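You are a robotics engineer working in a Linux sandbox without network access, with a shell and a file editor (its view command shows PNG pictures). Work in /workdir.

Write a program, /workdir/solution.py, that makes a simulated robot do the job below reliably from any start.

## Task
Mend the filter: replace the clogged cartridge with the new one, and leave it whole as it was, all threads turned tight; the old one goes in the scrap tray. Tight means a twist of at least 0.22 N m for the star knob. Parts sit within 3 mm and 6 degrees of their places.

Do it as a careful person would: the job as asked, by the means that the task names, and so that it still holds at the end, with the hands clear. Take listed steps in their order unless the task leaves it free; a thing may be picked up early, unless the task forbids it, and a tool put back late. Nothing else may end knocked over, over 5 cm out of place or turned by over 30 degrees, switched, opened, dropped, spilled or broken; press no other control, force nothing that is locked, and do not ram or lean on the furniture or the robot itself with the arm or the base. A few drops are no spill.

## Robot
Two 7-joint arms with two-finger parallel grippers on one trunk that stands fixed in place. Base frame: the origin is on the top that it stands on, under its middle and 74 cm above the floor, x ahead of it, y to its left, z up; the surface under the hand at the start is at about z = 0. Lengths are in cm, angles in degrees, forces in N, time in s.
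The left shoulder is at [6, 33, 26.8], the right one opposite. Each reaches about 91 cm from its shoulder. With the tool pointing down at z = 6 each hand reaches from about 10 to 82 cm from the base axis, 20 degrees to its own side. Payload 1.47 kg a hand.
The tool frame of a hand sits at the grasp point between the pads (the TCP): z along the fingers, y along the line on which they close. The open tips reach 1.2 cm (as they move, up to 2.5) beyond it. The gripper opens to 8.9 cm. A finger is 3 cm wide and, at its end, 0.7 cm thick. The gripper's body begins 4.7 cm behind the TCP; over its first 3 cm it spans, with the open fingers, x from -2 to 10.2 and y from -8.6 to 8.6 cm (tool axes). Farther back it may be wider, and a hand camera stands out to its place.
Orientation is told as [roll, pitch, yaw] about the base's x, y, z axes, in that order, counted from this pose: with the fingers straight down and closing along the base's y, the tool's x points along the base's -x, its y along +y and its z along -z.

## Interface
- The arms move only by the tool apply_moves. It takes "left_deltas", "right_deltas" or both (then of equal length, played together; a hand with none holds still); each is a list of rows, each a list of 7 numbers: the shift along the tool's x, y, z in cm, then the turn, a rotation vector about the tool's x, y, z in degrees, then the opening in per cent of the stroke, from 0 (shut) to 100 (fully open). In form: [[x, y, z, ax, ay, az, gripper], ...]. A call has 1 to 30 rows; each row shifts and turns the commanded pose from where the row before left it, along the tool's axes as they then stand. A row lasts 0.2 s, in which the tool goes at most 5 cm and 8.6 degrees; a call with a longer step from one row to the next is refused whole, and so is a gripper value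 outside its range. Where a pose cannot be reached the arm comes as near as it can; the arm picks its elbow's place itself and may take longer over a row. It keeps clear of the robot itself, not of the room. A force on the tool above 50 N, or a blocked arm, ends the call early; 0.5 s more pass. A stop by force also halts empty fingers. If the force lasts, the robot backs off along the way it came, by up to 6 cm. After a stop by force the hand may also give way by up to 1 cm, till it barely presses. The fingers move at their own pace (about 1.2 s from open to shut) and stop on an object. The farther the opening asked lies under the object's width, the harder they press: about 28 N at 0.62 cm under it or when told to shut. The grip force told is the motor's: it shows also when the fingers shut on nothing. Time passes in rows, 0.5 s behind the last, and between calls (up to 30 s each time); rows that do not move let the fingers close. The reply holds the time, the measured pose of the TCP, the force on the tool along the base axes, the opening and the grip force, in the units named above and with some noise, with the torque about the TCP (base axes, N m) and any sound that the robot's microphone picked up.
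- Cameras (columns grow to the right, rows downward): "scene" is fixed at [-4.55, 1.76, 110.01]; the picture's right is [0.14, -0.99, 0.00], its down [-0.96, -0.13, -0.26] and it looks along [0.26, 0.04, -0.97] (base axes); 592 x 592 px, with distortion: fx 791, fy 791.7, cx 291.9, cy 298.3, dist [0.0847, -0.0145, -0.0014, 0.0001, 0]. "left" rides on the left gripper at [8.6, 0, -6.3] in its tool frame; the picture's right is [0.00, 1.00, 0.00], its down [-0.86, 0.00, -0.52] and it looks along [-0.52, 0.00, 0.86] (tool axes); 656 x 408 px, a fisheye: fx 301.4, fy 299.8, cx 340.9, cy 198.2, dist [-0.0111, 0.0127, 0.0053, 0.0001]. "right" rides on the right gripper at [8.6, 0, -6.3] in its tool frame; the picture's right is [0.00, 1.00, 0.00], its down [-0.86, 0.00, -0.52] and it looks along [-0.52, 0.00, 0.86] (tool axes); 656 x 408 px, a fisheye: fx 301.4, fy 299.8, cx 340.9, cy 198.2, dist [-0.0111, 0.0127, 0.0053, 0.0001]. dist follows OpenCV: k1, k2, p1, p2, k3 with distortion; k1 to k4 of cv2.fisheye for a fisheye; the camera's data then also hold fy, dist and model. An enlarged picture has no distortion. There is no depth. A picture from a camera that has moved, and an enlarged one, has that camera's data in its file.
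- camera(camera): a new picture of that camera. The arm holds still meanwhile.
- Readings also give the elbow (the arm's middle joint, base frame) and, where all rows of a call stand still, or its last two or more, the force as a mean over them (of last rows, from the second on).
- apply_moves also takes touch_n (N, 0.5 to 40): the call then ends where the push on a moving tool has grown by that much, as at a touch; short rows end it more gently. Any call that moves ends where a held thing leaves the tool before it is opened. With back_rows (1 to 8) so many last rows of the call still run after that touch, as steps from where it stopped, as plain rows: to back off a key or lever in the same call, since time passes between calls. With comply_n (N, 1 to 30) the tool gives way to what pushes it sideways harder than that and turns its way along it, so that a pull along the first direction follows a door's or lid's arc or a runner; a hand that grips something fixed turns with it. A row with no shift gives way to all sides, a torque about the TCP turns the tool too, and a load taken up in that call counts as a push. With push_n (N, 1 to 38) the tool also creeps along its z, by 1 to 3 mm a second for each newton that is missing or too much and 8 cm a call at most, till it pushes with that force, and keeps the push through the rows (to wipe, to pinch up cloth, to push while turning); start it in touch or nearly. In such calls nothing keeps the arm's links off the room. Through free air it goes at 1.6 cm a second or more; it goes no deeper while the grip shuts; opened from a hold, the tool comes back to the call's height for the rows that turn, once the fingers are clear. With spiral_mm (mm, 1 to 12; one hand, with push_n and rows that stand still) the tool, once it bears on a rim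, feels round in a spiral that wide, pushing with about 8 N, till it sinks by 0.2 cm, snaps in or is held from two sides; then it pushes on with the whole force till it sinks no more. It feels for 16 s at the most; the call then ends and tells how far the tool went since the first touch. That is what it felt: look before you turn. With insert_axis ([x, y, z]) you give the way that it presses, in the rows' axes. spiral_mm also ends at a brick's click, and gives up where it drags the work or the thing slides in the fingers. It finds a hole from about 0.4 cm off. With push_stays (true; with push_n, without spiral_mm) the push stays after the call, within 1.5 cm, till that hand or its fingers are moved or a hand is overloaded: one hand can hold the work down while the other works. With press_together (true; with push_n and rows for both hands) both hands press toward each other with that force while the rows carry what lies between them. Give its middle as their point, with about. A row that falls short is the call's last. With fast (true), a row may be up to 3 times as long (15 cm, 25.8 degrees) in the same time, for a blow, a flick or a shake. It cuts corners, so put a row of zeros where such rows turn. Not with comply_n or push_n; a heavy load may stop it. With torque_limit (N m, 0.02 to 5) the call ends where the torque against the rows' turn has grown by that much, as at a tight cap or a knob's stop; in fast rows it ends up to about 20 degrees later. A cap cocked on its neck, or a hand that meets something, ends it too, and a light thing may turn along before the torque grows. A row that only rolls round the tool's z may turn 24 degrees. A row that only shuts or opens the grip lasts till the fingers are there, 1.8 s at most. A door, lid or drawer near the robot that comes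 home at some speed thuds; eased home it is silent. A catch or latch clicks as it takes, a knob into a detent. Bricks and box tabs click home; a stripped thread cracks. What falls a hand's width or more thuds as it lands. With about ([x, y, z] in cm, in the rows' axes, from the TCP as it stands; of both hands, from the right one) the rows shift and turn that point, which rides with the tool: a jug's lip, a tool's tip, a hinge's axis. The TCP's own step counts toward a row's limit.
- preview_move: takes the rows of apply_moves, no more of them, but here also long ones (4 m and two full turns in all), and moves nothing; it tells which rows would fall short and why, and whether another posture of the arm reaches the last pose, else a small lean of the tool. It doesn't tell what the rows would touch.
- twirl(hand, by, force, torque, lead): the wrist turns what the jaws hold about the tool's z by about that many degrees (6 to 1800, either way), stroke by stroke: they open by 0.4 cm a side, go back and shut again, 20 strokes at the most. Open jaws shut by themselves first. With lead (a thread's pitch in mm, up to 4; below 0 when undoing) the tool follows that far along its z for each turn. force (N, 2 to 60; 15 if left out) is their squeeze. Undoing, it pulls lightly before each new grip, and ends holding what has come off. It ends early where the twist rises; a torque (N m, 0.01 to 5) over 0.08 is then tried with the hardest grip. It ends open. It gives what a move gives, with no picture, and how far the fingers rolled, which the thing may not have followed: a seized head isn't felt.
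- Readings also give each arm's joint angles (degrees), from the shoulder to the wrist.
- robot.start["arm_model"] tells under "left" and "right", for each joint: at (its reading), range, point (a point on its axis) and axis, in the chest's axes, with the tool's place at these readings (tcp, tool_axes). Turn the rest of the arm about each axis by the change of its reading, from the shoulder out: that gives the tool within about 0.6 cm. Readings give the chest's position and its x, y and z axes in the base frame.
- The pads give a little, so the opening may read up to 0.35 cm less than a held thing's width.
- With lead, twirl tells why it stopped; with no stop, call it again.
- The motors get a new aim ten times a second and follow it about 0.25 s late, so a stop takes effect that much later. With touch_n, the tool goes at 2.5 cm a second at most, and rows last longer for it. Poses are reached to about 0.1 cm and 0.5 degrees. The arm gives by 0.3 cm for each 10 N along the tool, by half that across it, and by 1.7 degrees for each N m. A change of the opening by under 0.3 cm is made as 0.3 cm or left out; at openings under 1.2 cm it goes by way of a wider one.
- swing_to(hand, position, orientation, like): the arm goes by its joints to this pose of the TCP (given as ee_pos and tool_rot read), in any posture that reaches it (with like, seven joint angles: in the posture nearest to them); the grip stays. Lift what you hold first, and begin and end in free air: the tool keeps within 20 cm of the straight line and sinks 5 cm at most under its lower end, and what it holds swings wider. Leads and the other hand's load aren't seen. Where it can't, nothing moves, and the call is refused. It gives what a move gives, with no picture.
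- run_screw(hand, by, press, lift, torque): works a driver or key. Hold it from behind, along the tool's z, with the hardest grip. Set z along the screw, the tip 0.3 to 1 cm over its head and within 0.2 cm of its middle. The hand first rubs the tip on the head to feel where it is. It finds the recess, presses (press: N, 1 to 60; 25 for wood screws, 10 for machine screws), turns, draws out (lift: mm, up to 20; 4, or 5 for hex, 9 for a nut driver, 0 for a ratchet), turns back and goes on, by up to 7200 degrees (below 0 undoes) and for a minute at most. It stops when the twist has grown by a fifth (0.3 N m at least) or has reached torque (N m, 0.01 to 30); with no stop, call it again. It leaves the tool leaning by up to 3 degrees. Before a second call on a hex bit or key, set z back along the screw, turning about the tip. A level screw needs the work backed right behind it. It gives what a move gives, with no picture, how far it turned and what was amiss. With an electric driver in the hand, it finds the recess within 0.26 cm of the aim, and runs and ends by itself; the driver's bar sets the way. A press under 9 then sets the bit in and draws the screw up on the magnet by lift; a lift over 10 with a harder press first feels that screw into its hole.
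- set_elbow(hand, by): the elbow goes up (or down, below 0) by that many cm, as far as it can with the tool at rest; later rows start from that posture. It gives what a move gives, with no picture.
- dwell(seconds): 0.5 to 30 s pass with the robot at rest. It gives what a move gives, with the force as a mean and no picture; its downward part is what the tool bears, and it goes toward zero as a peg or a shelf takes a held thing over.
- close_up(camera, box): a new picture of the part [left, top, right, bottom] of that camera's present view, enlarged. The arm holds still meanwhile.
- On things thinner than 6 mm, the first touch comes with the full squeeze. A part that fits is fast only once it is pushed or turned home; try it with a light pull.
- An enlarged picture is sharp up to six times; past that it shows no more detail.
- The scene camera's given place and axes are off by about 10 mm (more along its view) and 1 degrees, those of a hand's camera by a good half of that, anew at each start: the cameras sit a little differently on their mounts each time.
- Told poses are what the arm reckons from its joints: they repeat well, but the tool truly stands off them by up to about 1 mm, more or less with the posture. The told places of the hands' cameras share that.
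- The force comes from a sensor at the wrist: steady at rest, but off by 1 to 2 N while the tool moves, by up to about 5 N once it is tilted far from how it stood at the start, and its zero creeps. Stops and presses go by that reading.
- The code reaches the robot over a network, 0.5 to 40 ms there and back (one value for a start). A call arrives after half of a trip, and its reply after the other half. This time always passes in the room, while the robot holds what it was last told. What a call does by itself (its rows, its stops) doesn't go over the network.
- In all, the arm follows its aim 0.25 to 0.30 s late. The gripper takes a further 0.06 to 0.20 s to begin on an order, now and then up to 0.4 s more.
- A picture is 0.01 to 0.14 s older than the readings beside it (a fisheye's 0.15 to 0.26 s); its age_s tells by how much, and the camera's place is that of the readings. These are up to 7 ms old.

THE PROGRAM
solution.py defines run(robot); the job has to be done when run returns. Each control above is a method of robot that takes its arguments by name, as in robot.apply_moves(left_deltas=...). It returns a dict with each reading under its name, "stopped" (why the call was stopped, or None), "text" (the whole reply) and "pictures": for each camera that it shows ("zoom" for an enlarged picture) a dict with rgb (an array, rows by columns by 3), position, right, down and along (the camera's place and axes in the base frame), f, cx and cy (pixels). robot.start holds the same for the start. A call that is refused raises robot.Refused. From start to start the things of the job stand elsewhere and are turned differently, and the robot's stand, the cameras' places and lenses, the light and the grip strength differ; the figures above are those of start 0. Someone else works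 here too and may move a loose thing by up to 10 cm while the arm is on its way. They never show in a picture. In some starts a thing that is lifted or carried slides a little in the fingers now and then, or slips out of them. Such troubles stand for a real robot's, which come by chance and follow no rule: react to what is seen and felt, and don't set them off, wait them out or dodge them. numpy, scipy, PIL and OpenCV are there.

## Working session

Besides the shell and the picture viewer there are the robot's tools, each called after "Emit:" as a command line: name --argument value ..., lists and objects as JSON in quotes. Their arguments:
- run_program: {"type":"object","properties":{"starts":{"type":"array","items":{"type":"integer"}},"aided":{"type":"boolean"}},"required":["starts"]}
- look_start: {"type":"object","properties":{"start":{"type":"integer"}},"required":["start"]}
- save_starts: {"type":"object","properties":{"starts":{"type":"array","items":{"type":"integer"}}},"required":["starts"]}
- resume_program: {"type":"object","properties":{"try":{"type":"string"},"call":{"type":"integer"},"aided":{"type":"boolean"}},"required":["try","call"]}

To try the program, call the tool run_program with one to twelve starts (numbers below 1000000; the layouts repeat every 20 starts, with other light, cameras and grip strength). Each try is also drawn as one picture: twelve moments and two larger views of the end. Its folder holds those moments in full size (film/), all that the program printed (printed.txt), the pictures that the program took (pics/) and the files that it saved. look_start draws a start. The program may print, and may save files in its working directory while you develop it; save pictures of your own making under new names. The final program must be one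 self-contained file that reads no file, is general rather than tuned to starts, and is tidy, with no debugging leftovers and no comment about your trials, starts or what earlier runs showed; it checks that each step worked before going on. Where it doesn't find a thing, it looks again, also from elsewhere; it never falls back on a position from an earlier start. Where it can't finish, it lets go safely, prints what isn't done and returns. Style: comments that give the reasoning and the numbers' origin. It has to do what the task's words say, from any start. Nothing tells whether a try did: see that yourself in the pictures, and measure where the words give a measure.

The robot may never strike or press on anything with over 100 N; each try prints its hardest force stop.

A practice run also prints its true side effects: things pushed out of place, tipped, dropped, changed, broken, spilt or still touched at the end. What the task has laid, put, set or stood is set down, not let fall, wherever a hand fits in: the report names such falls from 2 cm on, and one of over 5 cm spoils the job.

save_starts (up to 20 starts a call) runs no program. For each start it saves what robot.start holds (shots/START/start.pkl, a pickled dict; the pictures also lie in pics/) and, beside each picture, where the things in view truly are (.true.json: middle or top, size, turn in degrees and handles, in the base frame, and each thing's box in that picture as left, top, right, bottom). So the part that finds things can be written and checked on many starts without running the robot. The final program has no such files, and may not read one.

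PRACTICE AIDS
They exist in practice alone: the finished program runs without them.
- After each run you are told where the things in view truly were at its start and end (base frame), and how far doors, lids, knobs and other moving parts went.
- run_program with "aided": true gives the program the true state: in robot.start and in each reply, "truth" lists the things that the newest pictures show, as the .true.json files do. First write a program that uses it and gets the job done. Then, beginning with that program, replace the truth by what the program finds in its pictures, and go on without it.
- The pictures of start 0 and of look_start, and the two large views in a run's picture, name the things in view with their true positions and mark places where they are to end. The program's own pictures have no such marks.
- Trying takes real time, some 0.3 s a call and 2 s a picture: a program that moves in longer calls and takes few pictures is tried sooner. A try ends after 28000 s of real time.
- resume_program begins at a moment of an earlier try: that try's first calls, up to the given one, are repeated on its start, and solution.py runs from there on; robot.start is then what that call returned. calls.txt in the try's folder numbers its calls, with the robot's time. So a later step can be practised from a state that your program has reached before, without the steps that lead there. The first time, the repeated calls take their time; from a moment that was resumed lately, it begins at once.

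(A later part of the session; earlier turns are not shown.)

```bash
cd /workdir && cat src/30_parts.py src/35_bench.py
```

```text
# --------------------------------------------------------------------------
# The parts, and how they are found in a picture
# --------------------------------------------------------------------------

@dataclass(frozen=True)
class Grip:
    """Where the fingers can close on a part."""
    height: float           # of the TCP, along the part's axis from its foot
    width: float
    tilts: tuple            # the least and the greatest tilt of the part at which it serves
    endwise: bool = False   # whether they close along that axis instead of across it
    clear: float = 0.1      # how far the tips stay above the part's lowest point


@dataclass(frozen=True)
class Kind:
    """A kind of part. Heights count from its foot."""
    shape: Shape
    colours: tuple      # the masks in which it shows
    top: tuple          # the height and radius of its round top
    middle: float       # the height about which its colour gathers, however it lies
    height: float
    reach: float        # how far it stands out from its axis
    grip: Grip          # by which it is fitted
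    other_grips: tuple  # for where it has fallen over
    rests: tuple        # the tilts at which it can rest on a level top
    propped: tuple      # more tilts to try, for where it leans on something
    sure: float         # the share of its edges that a picture must bear out
    least_fill: float = 0  # the share of it that shows in its colour, even in the hand's shadow

    def box(self, pose, margin):
        """The corners of a box that holds the part with some room to spare."""
        across = self.top[1] + margin
        return pose(list(product((-self.reach - margin, self.reach + margin), (-across, across),
                                 (-margin, self.height + margin))))

    def spins(self, pose, step):
        return [pose.spun(angle) for angle in spread(self.shape.period / 2, step)]


def cover_shape():
    """Blue on blue shows poorly, so of the lid only the contours and the holes count."""
    lid, bar, head, bowl = ring(3.7, 60), oblong(7.4, 1.2), ring(1.25, 20), ring(3.35, 30)
    beside, beyond = np.abs(lid[:, 1]) > 1.5, np.abs(bar[:, 0]) > 3.8
    return Shape([edge(ring(0.55, 16, x), 8.1, "above") for x in (-STUD, STUD)],
                 [edge(lid, 7.95, "outside", "above")[beside], edge(lid, 7.3, "outside", "below")[beside],
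                  edge(bar, 8.0, "outside", "above")[beyond], edge(bar, 7.45, "outside", "below")[beyond],
                  edge(head, 10.45, "outside", "above"), wall(head, 9.2, 10.3, 4),
                  edge(bowl, 0, "outside", "below"), wall(bowl, 0.5, 6.5, 8)],
                 discs=[(8.0, 3.6, 0), (10.4, 1.2, 0)], period=180)


def knob_shape():
    """A black star on a brass hub, with a bore through both."""
    star, hub = ring(1.586, 60, lobe=0.193), ring(0.925, 36)
    return Shape([edge(star, 3.0, "outside", "above"), edge(star, 1.68, "outside", "below"),
                  edge(ring(0.42, 36), 3.0, "above"), edge(hub, 0, "outside", "below"),
                  edge(ring(0.42, 36), 0, "below")],
                 [wall(hub, 0.1, 1.6, 10), wall(star, 1.9, 2.8, 5)],
                 discs=[(0.0, 0.9, 1), (0.8, 0.9, 1), (1.68, 1.5, 0), (2.3, 1.38, 0), (3.0, 1.38, 0)], period=60)


def cartridge_shape():
    """Pleats between two caps."""
    cap = ring(2.5, 60)
    return Shape([edge(cap, 6.3, "outside", "above"), edge(cap, 5.68, "outside"),
                  edge(cap, 0.7, "outside"), edge(cap, 0, "outside", "below")],
                 [wall(cap, 0.15, 0.55, 2), wall(cap, 5.85, 6.2, 2), wall(ring(2.35, 30), 1, 5.4, 16)],
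                 discs=[(0.5, 2.4, 0), (5.9, 2.4, 0)])


# The grips are high enough that the tips clear the bench (knob) and the lid (cover), and that the
# gripper's body clears the studs (cartridge). A knob on its head is taken by its hub.
KNOB = Kind(knob_shape(), ("dark", "tan"), top=(3.0, 1.5), middle=2.0, height=3.0, reach=1.8,
            grip=Grip(2.8, 3.4, (0, 130)),
            other_grips=(Grip(0.6, 1.85, (130, 180), clear=1.45), Grip(1.5, 3.0, (45, 130), endwise=True)),
            rests=(0, 65, 90, 180), propped=(20, 42, 112, 135, 158), sure=0.58)
COVER = Kind(cover_shape(), ("blue",), top=(8.1, 3.7), middle=8.0, height=10.5, reach=7.4,
             grip=Grip(10.8, 2.5, (0, 110)), other_grips=(Grip(2.5, 6.7, (45, 180)),),
             rests=(0, 88, 135), propped=(18, 42, 65, 112), sure=0.33, least_fill=0.5)
NEW = Kind(cartridge_shape(), ("pale",), top=(6.4, 2.5), middle=3.2, height=6.4, reach=2.5,
           grip=Grip(5.5, 4.9, (0, 135)),
           other_grips=(Grip(3.2, 4.75, (45, 135)), Grip(0.9, 4.9, (45, 180)),
                        Grip(3.2, 6.4, (45, 135), endwise=True)),
           rests=(0, 90, 180), propped=(18, 36, 54, 72), sure=0.56)
OLD = replace(NEW, colours=("tan",))
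SURE_IN_HAND = 0.56             # the share of its edges for any part that is held
FREE = [3, 3, 0.5, 10, 10, 20]  # the leeway of a part that lies loose, along and about x, y and z


def disc(radius, cell):
    """A round window for filters on a plan."""
    steps = np.sort(spread(radius, cell))
    return (np.hypot(*np.meshgrid(steps, steps)) <= radius).astype(np.uint8)


def sightings(view, kind, z, lead):
    """Points at which a part of this kind may show if it rests at the height z, the likeliest
    first: its colours gather in a patch of its size, with bench round it, and near a lead."""
    plan = Plan(WORK_AREA, WORK_SPAN, 0.4)
    height, radius = kind.top
    mask, bench = (view.from_above(view.mask(colours), plan, z + height)
                   for colours in (kind.colours, ["bench"]))
    size = radius / plan.cell
    patch = cv2.GaussianBlur(mask, (0, 0), 0.6 * size) - cv2.GaussianBlur(mask, (0, 0), 1.5 * size)
    bench = cv2.GaussianBlur(bench, (0, 0), 6 / plan.cell)
    peaks = (patch == cv2.dilate(patch, disc(radius, plan.cell))) & (patch > 0.1) & (bench > 0.1)
    merit = patch + bench - (0 if lead is None else apart(plan.places, lead) / 100)
    return list(plan.points(z + height)[peaks][np.argsort(-merit[peaks])])


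def fit_standing(view, kind, guess, reach, rise):
    """The pose of a part that stands within reach of a guess, and within rise of its height."""
    top, steps = UP * kind.top[0], spread(reach, 0.15)
    return EdgeFit(view, kind, top, guess(top)).best([kind.spins(guess, 6)], grid(steps, steps), [3, 3, rise, 0, 0, 0])


def on_its_side(kind):
    """A knob that lies shows much the same edges whichever way it points, so its colours count."""
    return replace(kind, least_fill=0.5) if kind is KNOB else kind


def fit_lying(view, kind, guess, reach):
    """The like for a part that does not stand straight. It may have rolled, and its tilt is
    in doubt if it was seen from afar."""
    middle, steps = UP * kind.middle, spread(reach, 0.15)
    groups = [[guess] + [pose for pose in kind.spins(guess, 10)[1:] if kind.shape.span(pose)[0] > -1],
              [guess.turned_about(middle, turned(12 * direction(angle))) for angle in range(0, 360, 45)]]
    return EdgeFit(view, on_its_side(kind), middle, guess(middle)).best(groups, grid(steps, steps), FREE)


def fit_fallen(view, kind, point, floors):
    """The pose of a part that shows at a point, and rests in any way on one of these heights.
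    Of its spins only those are tried that bring it lowest."""
    middle, steps = UP * kind.middle, spread(1.3 + kind.reach / 3, 0.2)

    def guesses(tilt):
        poses = kind.spins(Pose([0, 0, 0], turned([tilt, 0, 0])), 10)
        rises = [pose(middle)[2] - kind.shape.span(pose)[0] for pose in poses]
        bearings = np.linspace(0, 360, 1 + int((18 + 6 * kind.reach) * np.sin(np.radians(tilt))), endpoint=False)
        for (pose, rise), floor, bearing in product(zip(poses, rises), floors, bearings):
            if rise < min(rises) + 0.07:
                axes = turned(UP * bearing) @ pose.axes
                yield Pose(along_sight(view.position, point, floor + rise) - axes @ middle, axes)

    groups = [list(guesses(tilt)) for tilt in kind.rests + kind.propped]
    pose, _ = EdgeFit(view, on_its_side(kind), middle, point).best(groups, grid(steps, steps), FREE)
    return fit_lying(view, kind, pose, 0.45)


def right_way_round(view, kind, pose):
    """A cartridge's ends differ only by the hole in its foot, 2.1 cm wide, whose rim makes an
    edge of 4 or more where the plain top has 1 at most. Where no end shows, the pose stays."""
    other = pose.turned_about(UP * kind.middle, turned(180 * pose.axes[:, 0]))
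    for foot_first, top_first in ((pose, other), (other, pose)):
        if not kind.shape.period and unit(foot_first.foot - view.position) @ foot_first.axes[:, 2] > 0.25:
            fit = EdgeFit(view, kind, UP * kind.middle, foot_first.foot)
            rims = view.project(foot_first([ring(radius, 36) for radius in np.linspace(0.8, 1.3, 11)]))
            normals = unit((np.roll(rims, -1, 1) - np.roll(rims, 1, 1))[..., ::-1] * [1, -1] + 1e-9)
            return foot_first if np.median(fit.strength(fit.fine, rims, normals).max(0)) > 2.2 else top_first
    return pose


def fit_held(view, kind, guess, pivot, tool, swing):
    """The pose of a part whose point pivot was between the pads. There it can only slide
    along the tool's x and z, swing about its y, and spin. Colours fail in the hand's shadow,
    and a chamfer can pass for a swing of a few degrees, so that takes clear evidence."""
    kind = replace(kind, sure=SURE_IN_HAND, least_fill=0)
    spins = [guess.spun(angle) for angle in spread(min(kind.shape.period, 24), 6)]
    swings = [pose.turned_about(pivot, turned(tool[:, 1] * angle))
              for angle, pose in product(spread(swing, 6)[1:], spins)]
    shifts = grid(spread(swing / 40, 0.15), np.arange(-0.4, 2.1, 0.15), tool.T[[0, 2]])
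    return EdgeFit(view, kind, pivot, guess(pivot)).best([spins, swings], shifts, [1, 0.2, 2, 0.3, 15, 0],
                                                         tool, steadiness=1.5)


# --------------------------------------------------------------------------
# The bench: where there is room, and where the tray is
# --------------------------------------------------------------------------

@cache
def hand_outline(gap):
    """Points of the underside of the hand at an opening, in the tool's axes and at most 1 cm
    apart. Its parts are given by the x of both ends, their half width and their z."""
    parts = [(-FINGER, FINGER, gap / 2 + 0.9, 2.3),         # the finger tips
             (-FINGER, FINGER, gap / 2 + 3, -3),            # their knuckles
             (-FINGER, FINGER, gap / 2 + 5, -4 - gap / 4),  # their links
             (-3.2, 3.2, 5, -4.7),                          # the gripper's body
             (-5.3, -3.2, 2, -8.5),                         # the box on its back
             (7, 10.5, 2, -6.8),                            # the camera
             (-6, 6, 6, -17)]                               # the wrist
    return np.array([(x, y, z) for near, far, side, z in parts
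                     for x in np.linspace(near, far, int(far - near) + 2)
                     for y in np.linspace(-side, side, int(2 * side) + 2)])


class Bench:
    """What the hands' pictures have shown of the bench top."""

    def __init__(self):
        self.plan = Plan(WORK_AREA, WORK_SPAN, 1.0)
        self.bare = np.zeros(self.plan.places.shape[:2], bool)
        self.red = self.bare.copy()

    def survey(self, view):
        """Specks of the right colour, as on the leaflet, do not count."""
        for seen, colour, z in ((self.bare, "bench", 0), (self.red, "red", TRAY_RIM / 2)):
            share = view.from_above(view.colours[colour], self.plan, z)
            seen |= cv2.morphologyEx(share, cv2.MORPH_OPEN, np.ones((5, 5))) > 0.9

    def relief(self, item):
        """How high an item stands on each cell: its edges, with the gaps between them filled."""
        points, heights = item.pose(item.kind.shape.edges[:, 0]), np.zeros(self.bare.shape, np.float32)
        columns, rows = np.clip(np.round(self.plan.cells(points)), 0, len(heights) - 1).astype(int).T
        np.maximum.at(heights, (rows, columns), points[:, 2])
        return cv2.morphologyEx(heights, cv2.MORPH_CLOSE, disc(2.3, self.plan.cell))

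    def heights(self, body, items, without=None):
        """How high things may stand on each cell, given the filter's body and the items.
        What has never been seen bare is taken for tall, unless it is a small patch."""
        along, across = np.abs(np.moveaxis((self.plan.places - body.foot[:2]) @ body.axes[:2, :2], -1, 0))
        unseen = ~self.bare & ~self.red & ((along > 12) | (across > 7))
        if without:
            unseen &= self.room(self.relief(without) > 0) > 2
        unseen = cv2.morphologyEx(unseen.astype(np.uint8), cv2.MORPH_OPEN, np.ones((3, 3)))
        tall = cv2.morphologyEx(unseen, cv2.MORPH_OPEN, disc(6, self.plan.cell))
        layers = [
            (np.hypot(along - STUD, across) < 1.3, STUD_TOP),
            ((along < 8) & (across < 4.4) | (along < 10.5) & (across < 1.5), COVER_SEAT),  # block, ports
            ((along < 8.2) & (across < 6), 0.7),  # the plate under it
            # A tall thing's patch takes in the bench that it hides, so its border counts as lower.
            (tall > 0, np.minimum(NEW.height + 3 * self.room(tall == 0), TALL)),
            (self.room(~self.red) > 3.5, TRAY_FLOOR),
            (self.red, TRAY_RIM),
            (unseen > 0, NEW.height),
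        ]
        return np.max([np.select(*zip(*layers), 0).astype(np.float32),
                       *(self.relief(item) for item in items if item is not without)], axis=0)

    def under(self, values, places):
        """The values of the cells at these places."""
        return sample(values, self.plan.cells(places).reshape(1, -1, 2)).reshape(np.shape(places)[:-1])

    def crowding(self, heights, points):
        """A cost for how these points dip into things: a deep dip anywhere is likely to be a
        touch, and where there is no way without one, the fewer the better."""
        dips = np.maximum(self.under(heights, points) - points[:, 2], 0)
        return 25 * min(dips.max(), 2) + 50 * dips.mean()

    def tallest(self, heights, start, end, radius):
        """The greatest height within a radius of the straight way."""
        return self.under(cv2.dilate(heights, disc(radius, self.plan.cell)), np.linspace(start, end, 40)).max()

    def room(self, taken):
        """For each cell, how far it is to the nearest that is taken."""
        return self.plan.cell * cv2.distanceTransform((~taken).astype(np.uint8), cv2.DIST_L2, 5)

    def depth_in(self, cells):
        """For each cell, how far it lies inside the hull of the largest patch of these. The
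        hull bridges what the fingers or the things on it hide."""
        patches, _ = cv2.findContours(cells.astype(np.uint8), cv2.RETR_EXTERNAL, cv2.CHAIN_APPROX_SIMPLE)
        inside = np.zeros(cells.shape, np.uint8)
        if patches:
            cv2.fillConvexPoly(inside, cv2.convexHull(max(patches, key=cv2.contourArea)), 1)
        return self.room(inside == 0) - self.plan.cell / 2

    def tray_room(self, view):
        """How far each cell lies inside the tray, the one large red thing, in this picture."""
        return self.depth_in(view.from_above(view.colours["red"], self.plan, TRAY_RIM / 2) > 0.5)
```

```bash
cd /workdir && cat src/40_hand.py src/45_plan.py
```

```text
# --------------------------------------------------------------------------
# One arm with its gripper and camera
# --------------------------------------------------------------------------

class Hand:
    """Moves an arm by absolute poses, and takes pictures with its camera."""

    def __init__(self, robot, side):
        self.robot, self.side = robot, side
        self.model = {key: np.array(value) for key, value in robot.start["arm_model"][side].items()}
        self.chest = np.array(robot.start["chest position"])
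        self.shoulder = self.chest + self.model["point"][0]
        self.sense = np.sign(self.model["axis"][0][2])  # which way the first joint counts
        self.load_width = None  # the opening on what it holds
        self.read(robot.start, trust=1)
        self.opening = min(100.0, 100 * self.gap / STROKE)
        self.mount = np.zeros(6)
        self.lens = robot.start["pictures"][side]
        self.lens_tool = self.position, self.tool

    def read(self, reply, trust):
        """Take in a reply. Rows start from the commanded pose, which is never told and
        lies up to 1 mm off the measured one; so it is tracked here, and drawn toward
        the measured pose by the share trust."""
        self.reply = reply
        self.position = np.array(reply[self.side + "_ee_pos"], float)
        turn = Rotation.from_euler("xyz", reply[self.side + "_tool_rot"], degrees=True)
        self.tool = turn.as_matrix() @ FINGERS_DOWN
        self.gap = reply[self.side + "_finger_gap"]
        self.joints = np.array(reply[self.side + "_joint angles"])
        if trust == 1:
            self.aim, self.aim_tool = self.position, self.tool
        else:
            self.aim = self.aim + trust * (self.position - self.aim)
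            self.aim_tool = self.aim_tool @ turned(trust * turn_of(self.aim_tool.T @ self.tool))
        if self.load_width and self.gap < self.load_width - 0.8:
            self.load_width = None
            raise Slipped
        return reply["stopped"]

    # Where the arm can go

    def forward(self, joints):
        """The TCP and the tool's axes at these joint angles."""
        model = self.model
        rotation, shift = np.eye(3), self.chest
        for step, point in zip(turned(unit(model["axis"]) * (joints - model["at"])[:, None]),
                               model["point"]):
            shift, rotation = shift + rotation @ (point - step @ point), rotation @ step
        return shift + rotation @ model["tcp"], rotation @ model["tool_axes"].T

    def posture(self, position, tool):
        """Joint angles for a pose with the elbow up, which keeps the links off the bench
        and the mast; None where there are none."""
        def miss(joints):
            reached, axes = self.forward(joints)
            return np.r_[reached - position, turn_of(axes.T @ tool), 0.01 * joints[2]]

        low, high = self.model["range"].T + [[1], [-1]]
        guess = [self.sense * self.bearing(position), 0, 0, 120, 0, 60,
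                 -self.sense * self.twist(position, yaw_of(tool))]
        fit = least_squares(miss, np.clip(guess, low + 1, high - 1), bounds=(low, high), max_nfev=40)
        return fit.x if np.abs(fit.fun[:6]).max() < 0.1 else None

    def reaches(self, position, tool):
        """Whether the arm can come straight down to a pose with the elbow up. A lean toward the
        shoulder would fold it up, or straighten the wrist till that turns over."""
        postures = (self.posture(at_height(position, z), tool) for z in np.linspace(position[2], CARRY + 6, 4))
        return all(joints is not None and abs(joints[2]) < 30 and joints[5] > 15 for joints in postures)

    def is_contorted(self):
        return abs(self.joints[2]) > 60 or self.joints[5] < 0

    def bearing(self, position):
        return heading(position[:2] - self.shoulder[:2])

    def twist(self, position, yaw):
        """How far the last joint stands from its middle, where the camera is on the side
        away from the shoulder."""
        return wrap(yaw - self.bearing(position) - 180)

    def yaw_for(self, position, twist):
        return wrap(self.bearing(position) + 180 + twist)

    def ease(self, position):
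        """How far a place lies inside the ring that the fingers reach pointing down."""
        radius = apart(position, self.shoulder)
        return np.minimum(radius - NEAREST, FARTHEST - radius)

    # Moving

    def follow(self, poses, still=0, **options):
        """Play one row for each pose; tells why it was stopped, if it was."""
        poses = poses + poses[-1:] * still
        for first in range(0, len(poses), 30):
            rows = []
            for position, tool in poses[first:first + 30]:
                shift = (position - self.aim) @ self.aim_tool
                rows.append([*shift.tolist(), *turn_of(self.aim_tool.T @ tool).tolist(), self.opening])
                self.aim, self.aim_tool = position, tool
            reply = self.robot.apply_moves(**{self.side + "_deltas": rows}, **options)
            lost = reply["stopped"] or np.linalg.norm(reply[self.side + "_ee_pos"] - self.aim) > 0.3
            self.read(reply, trust=1 if lost or "push_n" in options else 0.3)
            if lost:
                break
        return self.reply["stopped"]

    def move(self, position, tool=None, step=2.0, **options):
        """Go in a straight line, by step cm a row at the most."""
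        tool = self.aim_tool if tool is None else tool
        shift, turn = position - self.aim, turn_of(self.aim_tool.T @ tool)
        rows = int(max(np.linalg.norm(shift) / step, np.linalg.norm(turn) / 8)) + 1
        return self.follow([(self.aim + share * shift, self.aim_tool @ turned(share * turn))
                            for share in np.arange(1, rows + 1) / rows], **options)

    def settle(self, position, tool):
        """Go to a pose and correct for the joints' play, to 0.4 mm where it can."""
        for _ in range(4):
            self.move(position, tool, step=1.0, still=1)
            if apart(self.position, position) < 0.04:
                break

    def feel_down(self, z, step):
        """Go straight down to a height, or till something is touched; tells if it was.
        The force reading wavers by 2 N in a move, so a touch is taken at 3.5 N."""
        return bool(self.move(at_height(self.aim, z), step=step, touch_n=3.5))

    def rise(self, z):
        if self.position[2] < z - 0.3:
            self.move(at_height(self.aim, z))

    def travel(self, position, tool, over):
        """Go up to the height over, across, and end at the pose's yaw and lean above its
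        place. The last joint turns the way that does not pass its end, and the way
        bends round the front of the shoulder where it would come too near."""
        self.rise(over)
        bearings = self.bearing(self.aim), self.bearing(position)
        if np.prod(bearings) < 0 and np.ptp(bearings) > 150:
            self.travel(at_height(self.shoulder + (NEAREST + 6) * direction(0), SURVEY), tool_down(180), SURVEY)
        start, end = self.aim, at_height(position, max(over, position[2]))
        wound = -self.sense * self.joints[6]
        twists = (wound + wrap(self.twist(start, yaw_of(self.aim_tool)) - wound),
                  self.twist(end, yaw_of(tool)))
        leans = [turn_of(tool_down(yaw_of(axes)).T @ axes) for axes in (self.aim_tool, tool)]
        nearest = min(apart(start, self.shoulder), apart(end, self.shoulder), NEAREST + 6)
        way = []
        for share in np.linspace(0, 1, 201):
            place = start + share * (end - start)
            place = place + direction(self.bearing(place)) * max(0, nearest - apart(place, self.shoulder))
            yaw = self.yaw_for(place, twists[0] + share * (twists[1] - twists[0]))
            way.append((place, tool_down(yaw) @ turned(leans[0] + share * (leans[1] - leans[0]))))
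        # Rows of about 2.5 cm or 6 degrees, shorter at both ends so that nothing is jerked.
        cost = np.cumsum([0] + [max(np.linalg.norm(b[0] - a[0]) / 2.5,
                                    np.linalg.norm(turn_of(a[1].T @ b[1])) / 5)
                                for a, b in zip(way, way[1:])])
        rows = int(cost[-1]) + 2
        shares = np.arange(1, rows + 1) / rows
        shares = shares - 0.3 * np.sin(2 * np.pi * shares) / (2 * np.pi)
        picks = np.minimum(np.searchsorted(cost, shares * cost[-1]), 200)
        self.follow([way[index] for index in picks[:-1]] + [(end, tool)])
        if self.is_at(end, tool) and abs(self.joints[2]) > 20:  # rows let the elbow sag sideways
            self.read(self.robot.set_elbow(hand=self.side, by=20), trust=0.3)
        if not self.is_at(end, tool) or np.abs(self.joints[[2, 4]]).max() > 60:
            self.swing(end, tool)
        if not self.is_at(end, tool):
            raise Blocked(f"the {self.side} arm cannot get to {end.round()}")

    def swing(self, position, tool):
        """Go by the joints into the elbow-up posture, if there is a way."""
        joints = self.posture(position, tool)
        orientation = Rotation.from_matrix(tool @ FINGERS_DOWN).as_euler("xyz", degrees=True)
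        with suppress(self.robot.Refused):
            self.read(self.robot.swing_to(hand=self.side, position=position.tolist(),
                                          orientation=orientation.tolist(),
                                          like=(self.joints if joints is None else joints).tolist()), trust=1)
            if self.is_at(position, tool):
                self.aim, self.aim_tool = position, tool

    def is_at(self, position, tool):
        return (np.linalg.norm(self.position - position) < 0.5
                and np.linalg.norm(turn_of(self.tool.T @ tool)) < 2)

    def grip(self, gap):
        """Open to a gap in cm, or shut with 0, and wait till the fingers are there."""
        self.opening = min(100.0, 100 * gap / STROKE)
        self.follow([(self.aim, self.aim_tool)])
        self.follow([(self.aim, self.aim_tool)])

    def twirl(self, by, torque):
        """Turn a knob along its thread; tells why it stopped, if it did."""
        self.load_width = None
        stopped = self.read(self.robot.twirl(hand=self.side, by=by, lead=float(np.sign(by)) * PITCH,
                                             force=30, torque=torque), trust=1)
        self.opening = 0.0 if self.reply[self.side + "_grasp_force"] > 5 else 100 * self.gap / STROKE
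        return stopped or ""

    # Looking

    def rest(self):
        """A picture is up to 0.26 s old, and has to be of the pose that is told with it."""
        self.read(self.robot.dwell(seconds=0.5), trust=0)

    def look(self):
        self.rest()
        return View(self.robot.camera(camera=self.side)["pictures"][self.side], self.mount)

    def look_closely(self, points):
        """An enlarged picture that holds these base-frame points."""
        self.rest()
        position, tool = self.lens_tool
        as_at_first = position + (points - self.position) @ self.tool @ tool.T
        pixels = View(self.lens, self.mount).project(as_at_first)
        rows, columns = self.lens["rgb"].shape[:2]
        low = np.clip(pixels.min(0), 0, [columns - 60, rows - 60])
        high = np.clip(pixels.max(0), low + 59, [columns - 1, rows - 1])
        box = [int(value) for value in (*low, *high)]
        return View(self.robot.close_up(camera=self.side, box=box)["pictures"]["zoom"], self.mount)


# --------------------------------------------------------------------------
# Ways to take a part and to put it down
# --------------------------------------------------------------------------

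@dataclass(eq=False)
class Item:
    """One loose part, with where it last rested."""
    name: str
    kind: Kind
    must_stand: bool = True
    pose: Pose = None
    not_at: list = field(default_factory=list)  # where a close look did not find it
    pushed: list = field(default_factory=list)  # from where and which way it has been pushed

    @property
    def middle(self):
        return self.pose(UP * self.kind.middle)

    @property
    def stands(self):
        return self.pose.tilt < 1

    @property
    def lies(self):
        return 20 < self.pose.tilt < 160

    @property
    def facing(self):
        """The direction of its top where it lies, or of the cover's ears where that stands."""
        if self.lies:
            return heading(self.pose.axes[:, 2])
        return self.pose.spin if self.kind is COVER else 0

    def let_downs(self, pose):
        """How often a close look has failed to find it at a pose."""
        return sum(np.linalg.norm(pose(UP * self.kind.middle) - place) < 1.2 for place in self.not_at)

    def best_rest(self, axis):
        """Held with its axis so in the tool's axes, the tilt at which it is best put down, and
        a cost for that. Each part rights itself from a tilt of over 20 degrees, so 12 may be left."""
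        def cost(rest):
            lean, left = lean_for(axis, rest)
            retakes = 12 + rest / 4 if rest and self.must_stand else 0
            return (left if left < 12 else 10 * left) + retakes + abs(lean) / 10

        rest = min(self.kind.rests, key=cost)
        return rest, cost(rest)


def lean_for(axis, tilt):
    """The lean of the tool that brings an axis, given in the tool's axes, nearest to a tilt;
    and how far from that tilt it then is."""
    leans = np.arange(LEAST_LEAN, MOST_LEAN + 0.1, 0.25)
    rise = axis[0] * np.sin(np.radians(leans)) - axis[2] * np.cos(np.radians(leans))
    left = np.abs(np.degrees(np.arccos(np.clip(rise, -1, 1))) - tilt)
    best = (left + np.abs(leans) / 20).argmin()
    return leans[best], left[best]


@dataclass(frozen=True)
class Grasp:
    """A way to take an item."""
    hand: Hand
    grip: Grip
    turn: float  # the tool's yaw, counted from the way that the item faces
    lean: float

    def pose(self, item):
        """The TCP and the tool's axes. The tips stay off the floor and the body off the item,
        and slanting tips reach no farther down from its top than straight ones."""
        tool, (low, high) = tool_down(item.facing + self.turn, self.lean), item.kind.shape.span(item.pose)
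        down, along = np.abs([UP, item.pose.axes[:, 2]] @ tool) @ [FINGER, 0, TIP]
        position = item.pose(UP * (self.grip.height + max(0, along - TIP) * (self.grip is item.kind.grip)))
        return at_height(position, max(position[2], low + down + self.grip.clear, high - 3.4)), tool

    def opening(self, item):
        """A part that has fallen over may lie against things, and leaves the fingers less room.
        End to end it needs all of it, as it may lie aslant."""
        return self.grip.width + (SPARE if item.stands or self.grip.endwise else SPARE - 1)

    def likeness(self, other):
        """How far it would fail for the same reason as another: by the fingers, by the
        gripper's body or by the arm."""
        turn, same_lean = abs(wrap(self.turn - other.turn)), self.lean == other.lean
        return ((self.grip is other.grip) * ((turn < 30 or turn > 150) + (turn < 30 and same_lean))
                + (self.hand is other.hand and same_lean) / 4)


def ways_to_take(item, hand):
    """A part that lies is stood up by taking it with the tool leaning back and its top toward
    the camera, and then leaning forward."""
    kind, leans = item.kind, (0, -15, -28, LEAST_LEAN, 15, 30)
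    grips = [grip for grip in (kind.grip, *kind.other_grips) if grip.tilts[0] <= item.pose.tilt <= grip.tilts[1]]
    turns = (0, 180) if item.lies or kind is COVER else range(0, 360, 20)
    return [Grasp(hand, grip, turn + 90 * grip.endwise, lean) for grip, turn, lean in product(grips, turns, leans)]


@dataclass(frozen=True)
class Spot:
    """Where and how the load is to be put down."""
    place: np.ndarray
    yaw: float            # of the tool
    tilt: float = 0       # of the load
    square: bool = False  # whether the load's own x has to lie along yaw
```

```bash
cd /workdir && cat src/50_work.py
```

```text
# --------------------------------------------------------------------------
# Finding, taking and putting down
# --------------------------------------------------------------------------

class Worker:
    """The robot at the bench. One hand works at a time while the other waits aside."""

    def __init__(self, robot):
        self.robot = robot
        self.hands = [Hand(robot, side) for side in ("left", "right")]
        self.hand = None    # the hand at work
        self.load = None    # the item that it holds
        self.held = None    # that item's pose in the tool's axes
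        self.held_by = None  # and the point of it that the fingers closed on
        self.blocked = None  # a hand that could not get the item in question to its place
        self.bench = Bench()
        self.body = None    # the filter's bolted body; its x runs through the studs
        self.bodies = {}    # the same as each hand reckons it, once its camera is calibrated
        self.items = []
        self.tray = None    # a place well inside the tray

    # Getting about

    def park(self, hand):
        """Out to its own side and high up, clear of the bench and the other arm."""
        position = at_height(hand.shoulder + 32 * direction(75 * np.sign(hand.shoulder[1])), 38)
        tool = tool_down(hand.yaw_for(position, 0))
        hand.rise(SURVEY)
        hand.swing(position, tool)
        if not hand.is_at(position, tool):
            hand.travel(position, tool, SURVEY)

    def use(self, hand):
        if self.hand not in (None, hand):
            self.park(self.hand)
        self.hand = hand
        return hand

    def nearest_hand(self, place):
        return min(self.hands, key=lambda hand: apart(hand.shoulder, place))

    def heights(self, without=None):
        resting = [item for item in self.items if item.pose and item is not self.load]
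        return self.bench.heights(self.body, resting, without)

    def go(self, position, tool):
        """Travel to above a place, with the fingers or the load clear of all on the way. A lean
        lowers the camera or the gripper's body, by up to 1.5 mm a degree."""
        hand = self.hand
        if hand.is_contorted():
            self.park(hand)
        points = self.held(self.load.kind.shape.edges[:, 0]) if self.load else np.array([[FINGER, 0, TIP]])
        points = np.r_[points @ hand.tool.T, points @ tool.T]
        tallest = self.bench.tallest(self.heights(), hand.position, position, apart(points, [0, 0]).max() + 3)
        lean = max(abs(lean_of(tool)), abs(lean_of(hand.tool)))
        hand.travel(position, tool, max(CARRY + 0.15 * lean, tallest - points[:, 2].min() + 2.5))

    def strain(self, hand, wrist):
        """A cost for a wrist being out of its ring, or where the other arm is in its way."""
        other, = set(self.hands) - {hand}
        return 3 * (max(0, -hand.ease(wrist)) + max(0, NEAREST + 4 - apart(wrist, other.shoulder)))

    def awkwardness(self, hand, position, tool, gap, heights):
        """A cost for a pose of a hand: for being near things, for strain, and for the last joint
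        being far from its middle. Its ends are at 175 degrees; a forward lean adds to its angle."""
        twist = abs(hand.twist(position, yaw_of(tool))) + 1.5 * max(0, lean_of(tool))
        crowding = self.bench.crowding(heights, position + hand_outline(gap) @ tool.T)
        return crowding + self.strain(hand, position - 20 * tool[:, 2]) + twist / 100 if twist < 165 else np.inf

    # Finding

    def confirm(self, item, guess, reach=1.2):
        """Look closely whether an item rests near a guess; if so, note where exactly. Only
        on the bench top is its height known for sure. Where it has been found again after a
        look like this had failed, the hand's shadow is to blame, and less is asked."""
        kind, sure = item.kind, item.kind.sure * 0.85 ** item.let_downs(guess)
        view = self.hand.look_closely(kind.box(guess, reach + 0.5))
        fits = [fit_lying(view, kind, guess, reach) if guess.tilt > 1 else (guess, 0)]
        if fits[0][0].tilt < 8:
            z = fits[0][0].foot[2] if fits[0][0].foot[2] > 0.3 else 0
            fits.insert(0, fit_standing(view, kind, fits[0][0].upright(z), reach, rise=float(z > 0)))
        for pose, score in fits:
            if score > sure:
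                item.pose = right_way_round(view, kind, pose)
                return True
        return False

    def glance(self):
        """A picture, which also adds to what is known of the bench."""
        view = self.hand.look()
        self.bench.survey(view)
        return view

    def lookouts(self, leads):
        """Pictures from above each lead and then from all over the bench, each from three
        sides. A hand with a load keeps to its own side, and none goes near the mast."""
        sweep = [hand.shoulder + radius * direction(angle * np.sign(hand.shoulder[1]))
                 for angle, radius in ((-35, 35), (-20, 55), (25, 45), (80, 28)) for hand in self.hands]
        for lead in [*leads, *sorted(sweep, key=lambda place: self.nearest_hand(place) is not self.hand)]:
            hand = self.hand if self.load else self.use(self.nearest_hand(lead))
            radius, side = np.clip(apart(lead, hand.shoulder), 25, 58), np.sign(hand.shoulder[1])
            bearing = side * np.clip(side * hand.bearing(lead), -60, 100)
            position = at_height(hand.shoulder + radius * direction(bearing), SURVEY)
            for twist in (0, 120, -120):
                with suppress(Blocked):
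                    hand.travel(position, tool_down(hand.yaw_for(position, twist)), SURVEY)
                yield self.glance()

    def spot_standing(self, item, view, z):
        """Check the likeliest places in a picture for an item that stands at the height z."""
        return any(self.confirm(item, Pose(at_height(point, z)))
                   for point in sightings(view, item.kind, z, None)[:3])

    def is_possible(self, item, pose):
        """Whether an item at a pose is clear of the bench and the filter's block, and is not
        another item mistaken for it. Nothing else has the cover's colour."""
        points = pose.seen_from(self.body.foot, self.body.axes)(item.kind.shape.edges[:, 0])
        sunk = np.maximum(-points[:, 2], (BLOCK - np.abs(points)).min(1)).max()
        others = [other.middle for other in self.items if other.pose and other is not item]
        return sunk < 0.8 and (item.kind is COVER or all(
            np.linalg.norm(pose(UP * item.kind.middle) - other) > 2.6 for other in others))

    def fallen_poses(self, item, view, lead):
        """Scored poses at the likeliest places in a picture for an item that may rest in any way,
        on the bench or on the filter: on its block, or as high as the item's own seat."""
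        kind = item.kind
        twins = [other.middle for other in self.items if other.kind is kind and other is not item]
        points = [point for point in sightings(view, kind, 0, lead)
                  if all(apart(along_sight(view.position, point, twin[2]), twin) > 2.5 for twin in twins)][:3]
        ledges = (COVER_SEAT, KNOB_SEAT + 0.3) if kind is KNOB else (COVER_SEAT + 0.3, STUD_TOP - 7.5)
        if apart(lead, self.body.foot) < 9:  # colours tell little against the filter's steel
            points.append(at_height(lead, ledges[0] + kind.middle))
        corners = np.array(list(product((-1, 1), repeat=3))) * [kind.reach + 3, kind.reach + 3, 2]
        for point in filter(lambda point: view.shows(view.project(point)), points):
            floors = [0] + [z for z in ledges
                            if apart(along_sight(view.position, point, z + kind.top[0]), self.body.foot) < 9]
            close = self.hand.look_closely(point + corners)
            pose, score = fit_fallen(close, kind, point, floors)
            if self.is_possible(item, pose):
                yield score - 0.1 * item.let_downs(pose), right_way_round(close, kind, pose)

    def search(self, item, lead):
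        """Find an item anew. A poor fit is believed only when more looks have shown no better."""
        best = 0, None
        for looks, view in enumerate(self.lookouts([lead])):
            for fit in self.fallen_poses(item, view, lead):
                score, pose = best = max(best, fit, key=lambda one: one[0])
                if score > item.kind.sure + max(0, 0.15 - looks / 100):
                    # Half a turn about its axis does not show; the way round that it was is kept.
                    item.pose = pose.spun(180 * (bool(item.pose) and pose.axes[:, 0] @ item.pose.axes[:, 0] < 0))
                    return
        raise Trouble(f"{item.name} is nowhere to be seen")

    def spot_tray(self, view):
        """Note a place in the tray if the picture shows it: its middle, unless that is hard to
        reach for the nearer arm. Half its width is 7.5 cm."""
        room, places = self.bench.tray_room(view), self.bench.plan.places
        if room.max() < 5:
            return False
        hand = self.nearest_hand(places.reshape(-1, 2)[room.argmax()])
        score = np.where(room > 3.6, room + 3 * np.minimum(hand.ease(places), 1.5), -np.inf)
        self.tray = at_height(places.reshape(-1, 2)[score.argmax()], TRAY_FLOOR)
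        return True

    def search_tray(self, leads):
        if not any(self.spot_tray(view) for view in self.lookouts(leads)):
            raise Trouble("the scrap tray is nowhere to be seen")

    # Taking

    def choose_grasp(self, item, goal, failed):
        """The best way to take an item that has to go to a goal: with room for the hand, fit to
        put the item down upright, unlike those that failed, and by a hand that suits both."""
        heights, own = self.heights(without=item), self.bench.relief(item)
        body = hand_outline(0)[hand_outline(0)[:, 2] < -4.5]

        def cost(grasp):
            hand, (position, tool) = grasp.hand, grasp.pose(item)
            return (self.awkwardness(hand, position, tool, grasp.opening(item), heights)
                    + self.bench.crowding(own, position + body @ tool.T)
                    + item.best_rest(item.pose.axes[:, 2] @ tool)[1] + abs(grasp.lean) / 4
                    + 5 * (grasp.grip is not item.kind.grip) + 12 * sum(map(grasp.likeness, failed))
                    + max(apart(hand.shoulder, position), apart(hand.shoulder, goal)) / 8
                    + min(self.strain(hand, goal), 10) + 15 * (hand is self.blocked)
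                    + 3 * (hand not in self.bodies) + (hand is not self.hand))

        ways = [(cost(grasp), grasp) for hand in self.hands for grasp in ways_to_take(item, hand)]
        for price, grasp in sorted(ways, key=lambda way: way[0]):
            if price < np.inf and grasp.hand.reaches(*grasp.pose(item)):
                return grasp
        raise Trouble(f"{item.name} is out of reach")

    def pick(self, item, goal):
        """Take an item from where it rests, looking at it afresh on the way down."""
        failed, nudges = [], 0
        for _ in range(20):
            grasp, axis = self.choose_grasp(item, goal, failed), item.pose.axes[:, 2]
            hand, (position, tool) = self.use(grasp.hand), grasp.pose(item)
            if self.is_hemmed_in(item, grasp, len(failed), nudges):
                failed, nudges = [], nudges + 1
                self.make_room(item)
                continue
            try:
                self.go(position + UP * HOVER, tool)
            except Blocked:
                failed.append(grasp)
                continue
            hand.grip(grasp.opening(item))
            if hand.feel_down(position[2] + HOVER, BRISK):
                failed.append(grasp)
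            elif not self.confirm(item, item.pose):
                item.not_at.append(item.middle)
                self.search(item, item.middle)
                failed = failed + [grasp] if apart(item.middle, item.not_at[-1]) < 2 else []
            elif axis @ item.pose.axes[:, 2] > 0.95:  # else it calls for another grasp
                if self.close_on(item, grasp):
                    return
                failed.append(grasp)
        raise Trouble(f"{item.name} cannot be gripped")

    def is_hemmed_in(self, item, grasp, failures, nudges):
        """Whether even the best grasp leaves the hand no room. A part that stands is pushed
        only as a last resort, and never off its seat. After two pushes a tight grasp gets a try."""
        if item.stands:
            return failures >= 4 and item.pose.foot[2] < 1
        position, tool = grasp.pose(item)
        outline = position + hand_outline(grasp.opening(item)) @ tool.T
        is_tight = self.bench.crowding(self.heights(without=item), outline) > 30
        return failures >= 3 or is_tight and (nudges < 2 or failures > 0)

    def make_room(self, item):
        """Take away a part that stands in the way of a fallen one, or else push that one out."""
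        for other in self.items:
            if (other.must_stand and other.stands and not item.stands and other.pose.foot[2] == 0
                    and apart(other.middle, item.middle) < other.kind.reach + item.kind.reach + 3):
                return self.bring(other, self.set_aside, other.middle)
        with suppress(Blocked):
            self.nudge(item)

    def nudge(self, item):
        """Push an item out into the open with the shut fingers, and find it anew. They go down
        beside it: low, or just under its top where something else lies there. What has been
        tried at this place is not tried again."""
        hand, heights = self.hand, self.heights(without=item)
        points, room = item.pose(item.kind.shape.edges[::5, 0]), self.bench.room(heights > TRAY_FLOOR)
        centre, (low, high) = points.mean(0), item.kind.shape.span(item.pose)
        tried = [bearing for place, bearing in item.pushed if apart(place, centre) < 2]

        def path_cost(bearing):
            shift = NUDGE * direction(bearing)
            swept = np.concatenate([points + share * shift for share in (0.3, 0.5, 0.75, 1)])
            return (2 * self.bench.crowding(heights, swept) - 3 * min(self.bench.under(room, centre + shift), 8)
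                    + 100 * sum(abs(wrap(bearing - other)) < 50 for other in tried))

        def pushes_toward(bearing):
            way, across, cost = direction(bearing), direction(bearing + 90), path_cost(bearing)
            for z, aside, turn, lean in product((low + 0.6, high - 0.8), (0, -0.8, 0.8), range(0, 360, 90),
                                                (0, -25, 25)):
                tool, shift = tool_down(bearing + turn, lean), way * (NUDGE + 1)
                rear = ((centre - points[points[:, 2] > z - 0.5]) @ way).max()
                tips = (centre - (rear + np.abs(way @ tool) @ [FINGER, 0.9, 2] + 0.4) * way
                        + aside * (np.abs(across @ tool) @ [FINGER, 0.7, 0]) * across)
                start = at_height(tips, max(z, low + 0.6 + FINGER * abs(tool[2, 0]))) - TIP * tool[:, 2]
                yield (cost + 2 * self.awkwardness(hand, start, tool, 0, heights)
                       + self.awkwardness(hand, start + shift, tool, 0, heights)
                       + 2 * abs(aside) + abs(lean) / 5 + 3 * (z - low)), start, tool, shift

        pushes = [push[1:] for push in sorted((push for bearing in range(0, 360, 20) for push in
                                               pushes_toward(bearing)), key=lambda push: push[0])]
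        hand.grip(0)
        blocked = []
        for start, tool, shift in pushes:
            if any(apart(start, place) < 2 for place in blocked) or not hand.reaches(start, tool):
                continue
            self.go(start + UP * HOVER, tool)
            item.pushed.append((centre, heading(shift)))
            if not hand.feel_down(start[2] + HOVER, BRISK) and not hand.feel_down(start[2], GENTLE):
                hand.move(start + shift, step=GENTLE, touch_n=5)
                hand.move(hand.aim - unit(shift))
                break
            blocked.append(start)
            if len(blocked) == 3:
                break
        hand.rise(CARRY)
        hand.grip(STROKE)
        self.search(item, centre)

    def close_on(self, item, grasp):
        """Go down round an item, grip it and lift it; or come up again without it. One that
        stands is looked at once more, as the fingers would tip it if it had been moved."""
        hand, width, (position, tool) = self.hand, grasp.grip.width, grasp.pose(item)
        hand.settle(position + UP * HOVER, tool)
        hand.feel_down(position[2], BRISK if item.stands else GENTLE)
        if hand.is_at(position, tool) and (not item.stands or self.confirm(item, item.pose, 0.6)):
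            hand.settle(*grasp.pose(item))
            hand.grip(0)
            if abs(hand.gap - width) < 0.35:
                self.take_hold(item, grasp.grip)
                hand.move(hand.aim + UP * 3, step=0.5)
                return True
            hand.grip(max(grasp.opening(item), hand.gap + 1.4))
        hand.rise(position[2] + HOVER)
        return False

    def take_hold(self, item, grip):
        """The pads turn what they close on square to them, and centre it."""
        held, between = item.pose.seen_from(self.hand.position, self.hand.tool), UP * grip.height
        square = unit(held.axes[:, 2] * ([0, 1, 0] if grip.endwise else [1, 0, 1]))
        held = held.turned_about(between, turned(np.degrees(np.cross(held.axes[:, 2], square))))
        self.load, self.held, self.held_by = item, held.shifted(held(between) * [0, -1, 0]), between
        self.hand.load_width = grip.width
        item.not_at, item.pushed = [], []

    def load_pose(self):
        return self.held.carried_by(self.hand.position, self.hand.tool)

    def check_load(self):
        """Measure how the load sits in the fingers now, since it may have slid or swung:
        mostly by little, so the wide search comes second."""
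        hand, kind, guess = self.hand, self.load.kind, self.load_pose()
        for swing in (18, 84):
            poses = [guess.turned_about(self.held_by, turned(hand.tool[:, 1] * share * (swing - 18)))
                     for share in (-1, 1)] + [guess, guess.shifted(2 * hand.tool[:, 2])]
            view = hand.look_closely(np.concatenate([kind.box(pose, 0.8) for pose in poses]))
            view.fingers = hand.position, hand.tool, hand.gap
            pose, score = fit_held(view, kind, guess, self.held_by, hand.tool, swing)
            if score > SURE_IN_HAND:
                self.held = pose.seen_from(hand.position, hand.tool)
                return True
        return False

    # Putting down

    def pose_for(self, spot, z):
        """The TCP and the tool's axes with the load over a spot and its lowest point at z."""
        kind, lean = self.load.kind, lean_for(self.held.axes[:, 2], spot.tilt)[0]
        askew = wrap(heading(tool_down(0, lean) @ self.held.axes[:, 0]), 180) if spot.square else 0
        tool = tool_down(spot.yaw - askew, lean)
        load = self.held.carried_by(np.zeros(3), tool)
        return at_height(spot.place, z) - at_height(load(UP * kind.height / 2), kind.shape.span(load)[0]), tool

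    def load_over(self, spot):
        """How far the load's lowest point is above a spot."""
        return self.load.kind.shape.span(self.load_pose())[0] - spot.place[2]

    def approach(self, spot, clear):
        """Carry the load over a spot, and bring it down to the height clear."""
        self.go(*self.pose_for(spot, clear))
        self.check_load()
        self.hand.move(*self.pose_for(spot, spot.place[2] + self.load_over(spot)), step=1.0)
        return not self.hand.feel_down(self.pose_for(spot, clear)[0][2], BRISK)

    def lower(self, spot, clear):
        """Line the load up over a spot at the height clear, and lower it till it touches.
        Tells how far above the spot it came to rest."""
        hand = self.hand
        hand.settle(*self.pose_for(spot, clear))
        touched = hand.feel_down(self.pose_for(spot, spot.place[2] - 0.6)[0][2], GENTLE)
        self.check_load()
        return self.load_over(spot) if touched else np.inf

    def open_up(self):
        self.load.pose, gap = self.load_pose(), self.hand.load_width + SPARE
        self.load = self.hand.load_width = None
        self.hand.grip(gap)

    def let_go(self):
        """Open round the load and go up to where the camera sees it well. Fingers that lean
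        forward first draw back along their own line, as the load may be wider above them."""
        hand, item = self.hand, self.load
        self.open_up()
        position, tool = hand.aim, hand.aim_tool
        if lean_of(tool) < 15:
            return hand.rise(position[2] + HOVER)
        above = at_height(position, max(position[2], item.kind.shape.span(item.pose)[1]) + HOVER)
        hand.move(position - HOVER * tool[:, 2])
        hand.rise(above[2])
        hand.move(above, tool_down(yaw_of(tool)))

    def spot_at(self, place, tilt):
        """The spot at a place with the yaw that gives the hand most room. A load that is laid
        down has to lie so that it can be taken again with its top toward the camera."""
        hand, heights, axis = self.hand, self.heights(), self.held.axes[:, 2]

        def poses(spot):
            position, tool = self.pose_for(spot, place[2])
            yield position, tool
            if tilt and self.load.must_stand:
                yield at_height(place, 3), tool_down(heading(-tool @ axis), LEAST_LEAN)

        def cost(spot):
            return sum(self.awkwardness(hand, *pose, hand.load_width + SPARE, heights) for pose in poses(spot))

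        spots = sorted((Spot(place, hand.yaw_for(place, twist), tilt) for twist in spread(140, 20)), key=cost)
        return next((spot for spot in spots if all(hand.reaches(*pose) for pose in poses(spot))), None)

    def free_spot(self, hands, refused):
        """A spot on bare bench near the filter, which these hands reach too. The hand sweeps a
        circle of 11 cm, and a part that did not stand needs more room for the hand to lean."""
        hand, kind, places, heights = self.hand, self.load.kind, self.bench.plan.places, self.heights()
        room, wanted = self.bench.room(heights > 0), 8 + kind.reach / 2 + 3 * (not self.load.stands)
        lacks = [self.bench.room(heights > FILTER_TOP) - 15, room - wanted, 20 * (room - 4.5 - kind.reach),
                 3 * (apart(places, [0, 0]) - 22),  # off the mast
                 3 * (55 - apart(places, hand.shoulder)),  # able to lean back
                 (self.bench.depth_in(self.bench.bare) - 26) / 4,  # what falls may bounce off the bench
                 *(3 * (other.ease(places) - 6) for other in hands),
                 *(3 * (apart(places, other.shoulder) - 26) for other in self.hands),
                 *(3 * (apart(places, place) - 8) for place in refused)]
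        score = np.minimum(lacks, 0).sum(0) - 0.1 * apart(places, self.body.foot)
        place = at_height(places.reshape(-1, 2)[score.argmax()], 0)
        refused.append(place)
        return self.spot_at(place, self.load.best_rest(self.held.axes[:, 2])[0])

    def set_down(self, spot):
        """Put the load on a level spot that it is over, and see where it rests. Where the
        hand leans the finger tips may touch first, 1 cm early."""
        item, floor = self.load, spot.place[2]
        self.check_load()
        if abs(self.lower(spot, floor + 2)) > 1.3:
            return False
        self.let_go()
        if not self.confirm(item, item.pose if spot.tilt else item.pose.upright(floor)):
            self.search(item, spot.place)
        return True

    def set_aside(self, hands=()):
        """Put the load on bare bench, as upright as it can be; tells whether it stands."""
        item, refused, misses = self.load, [], 0
        if not item.stands:
            self.check_load()
        for _ in range(8):
            spot = self.free_spot(hands, refused)
            with suppress(Blocked):
                if not (spot and self.is_free(spot)):
                    continue
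                if misses == 2:  # then it is the load that is not where it seems to be
                    self.put_down_by_touch()
                    self.search(item, spot.place)
                    return False
                if self.approach(spot, 3) and self.set_down(spot):
                    return item.stands
                misses += 1
        raise Trouble(f"there is no free place for {item.name}")

    def put_down_by_touch(self):
        """Lower the load right here till it touches, however it may sit in the fingers."""
        self.hand.feel_down(0, GENTLE)
        self.let_go()

    def is_free(self, spot):
        """Look from above whether the new cartridge or the tray has been moved to a spot."""
        self.go(*self.pose_for(spot, 0))
        view, plan = self.glance(), self.bench.plan
        taken = view.from_above(view.mask(["red"] if self.load.kind is NEW else ["red", "pale"]), plan, 0)
        return taken[apart(plan.places, spot.place) < 4.5].mean() < 0.1

    def bring(self, item, put, goal):
        """Have put set an item in its place, taking the item up anew where it has slipped
        out, where put found it badly held, or where the other hand has to take over."""
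        self.blocked = None
        for _ in range(10):
            try:
                if self.load is not item:
                    self.pick(item, goal)
                try:
                    if put():
                        return
                except Blocked:
                    self.blocked = self.hand
                    if self.load:
                        self.set_aside(set(self.hands) - {self.hand})
            except Slipped:
                self.load, fell_from = None, self.hand.position
                self.hand.grip(item.kind.grip.width + SPARE)
                self.search(item, fell_from)
        raise Trouble(f"{item.name} will not go in its place")
```

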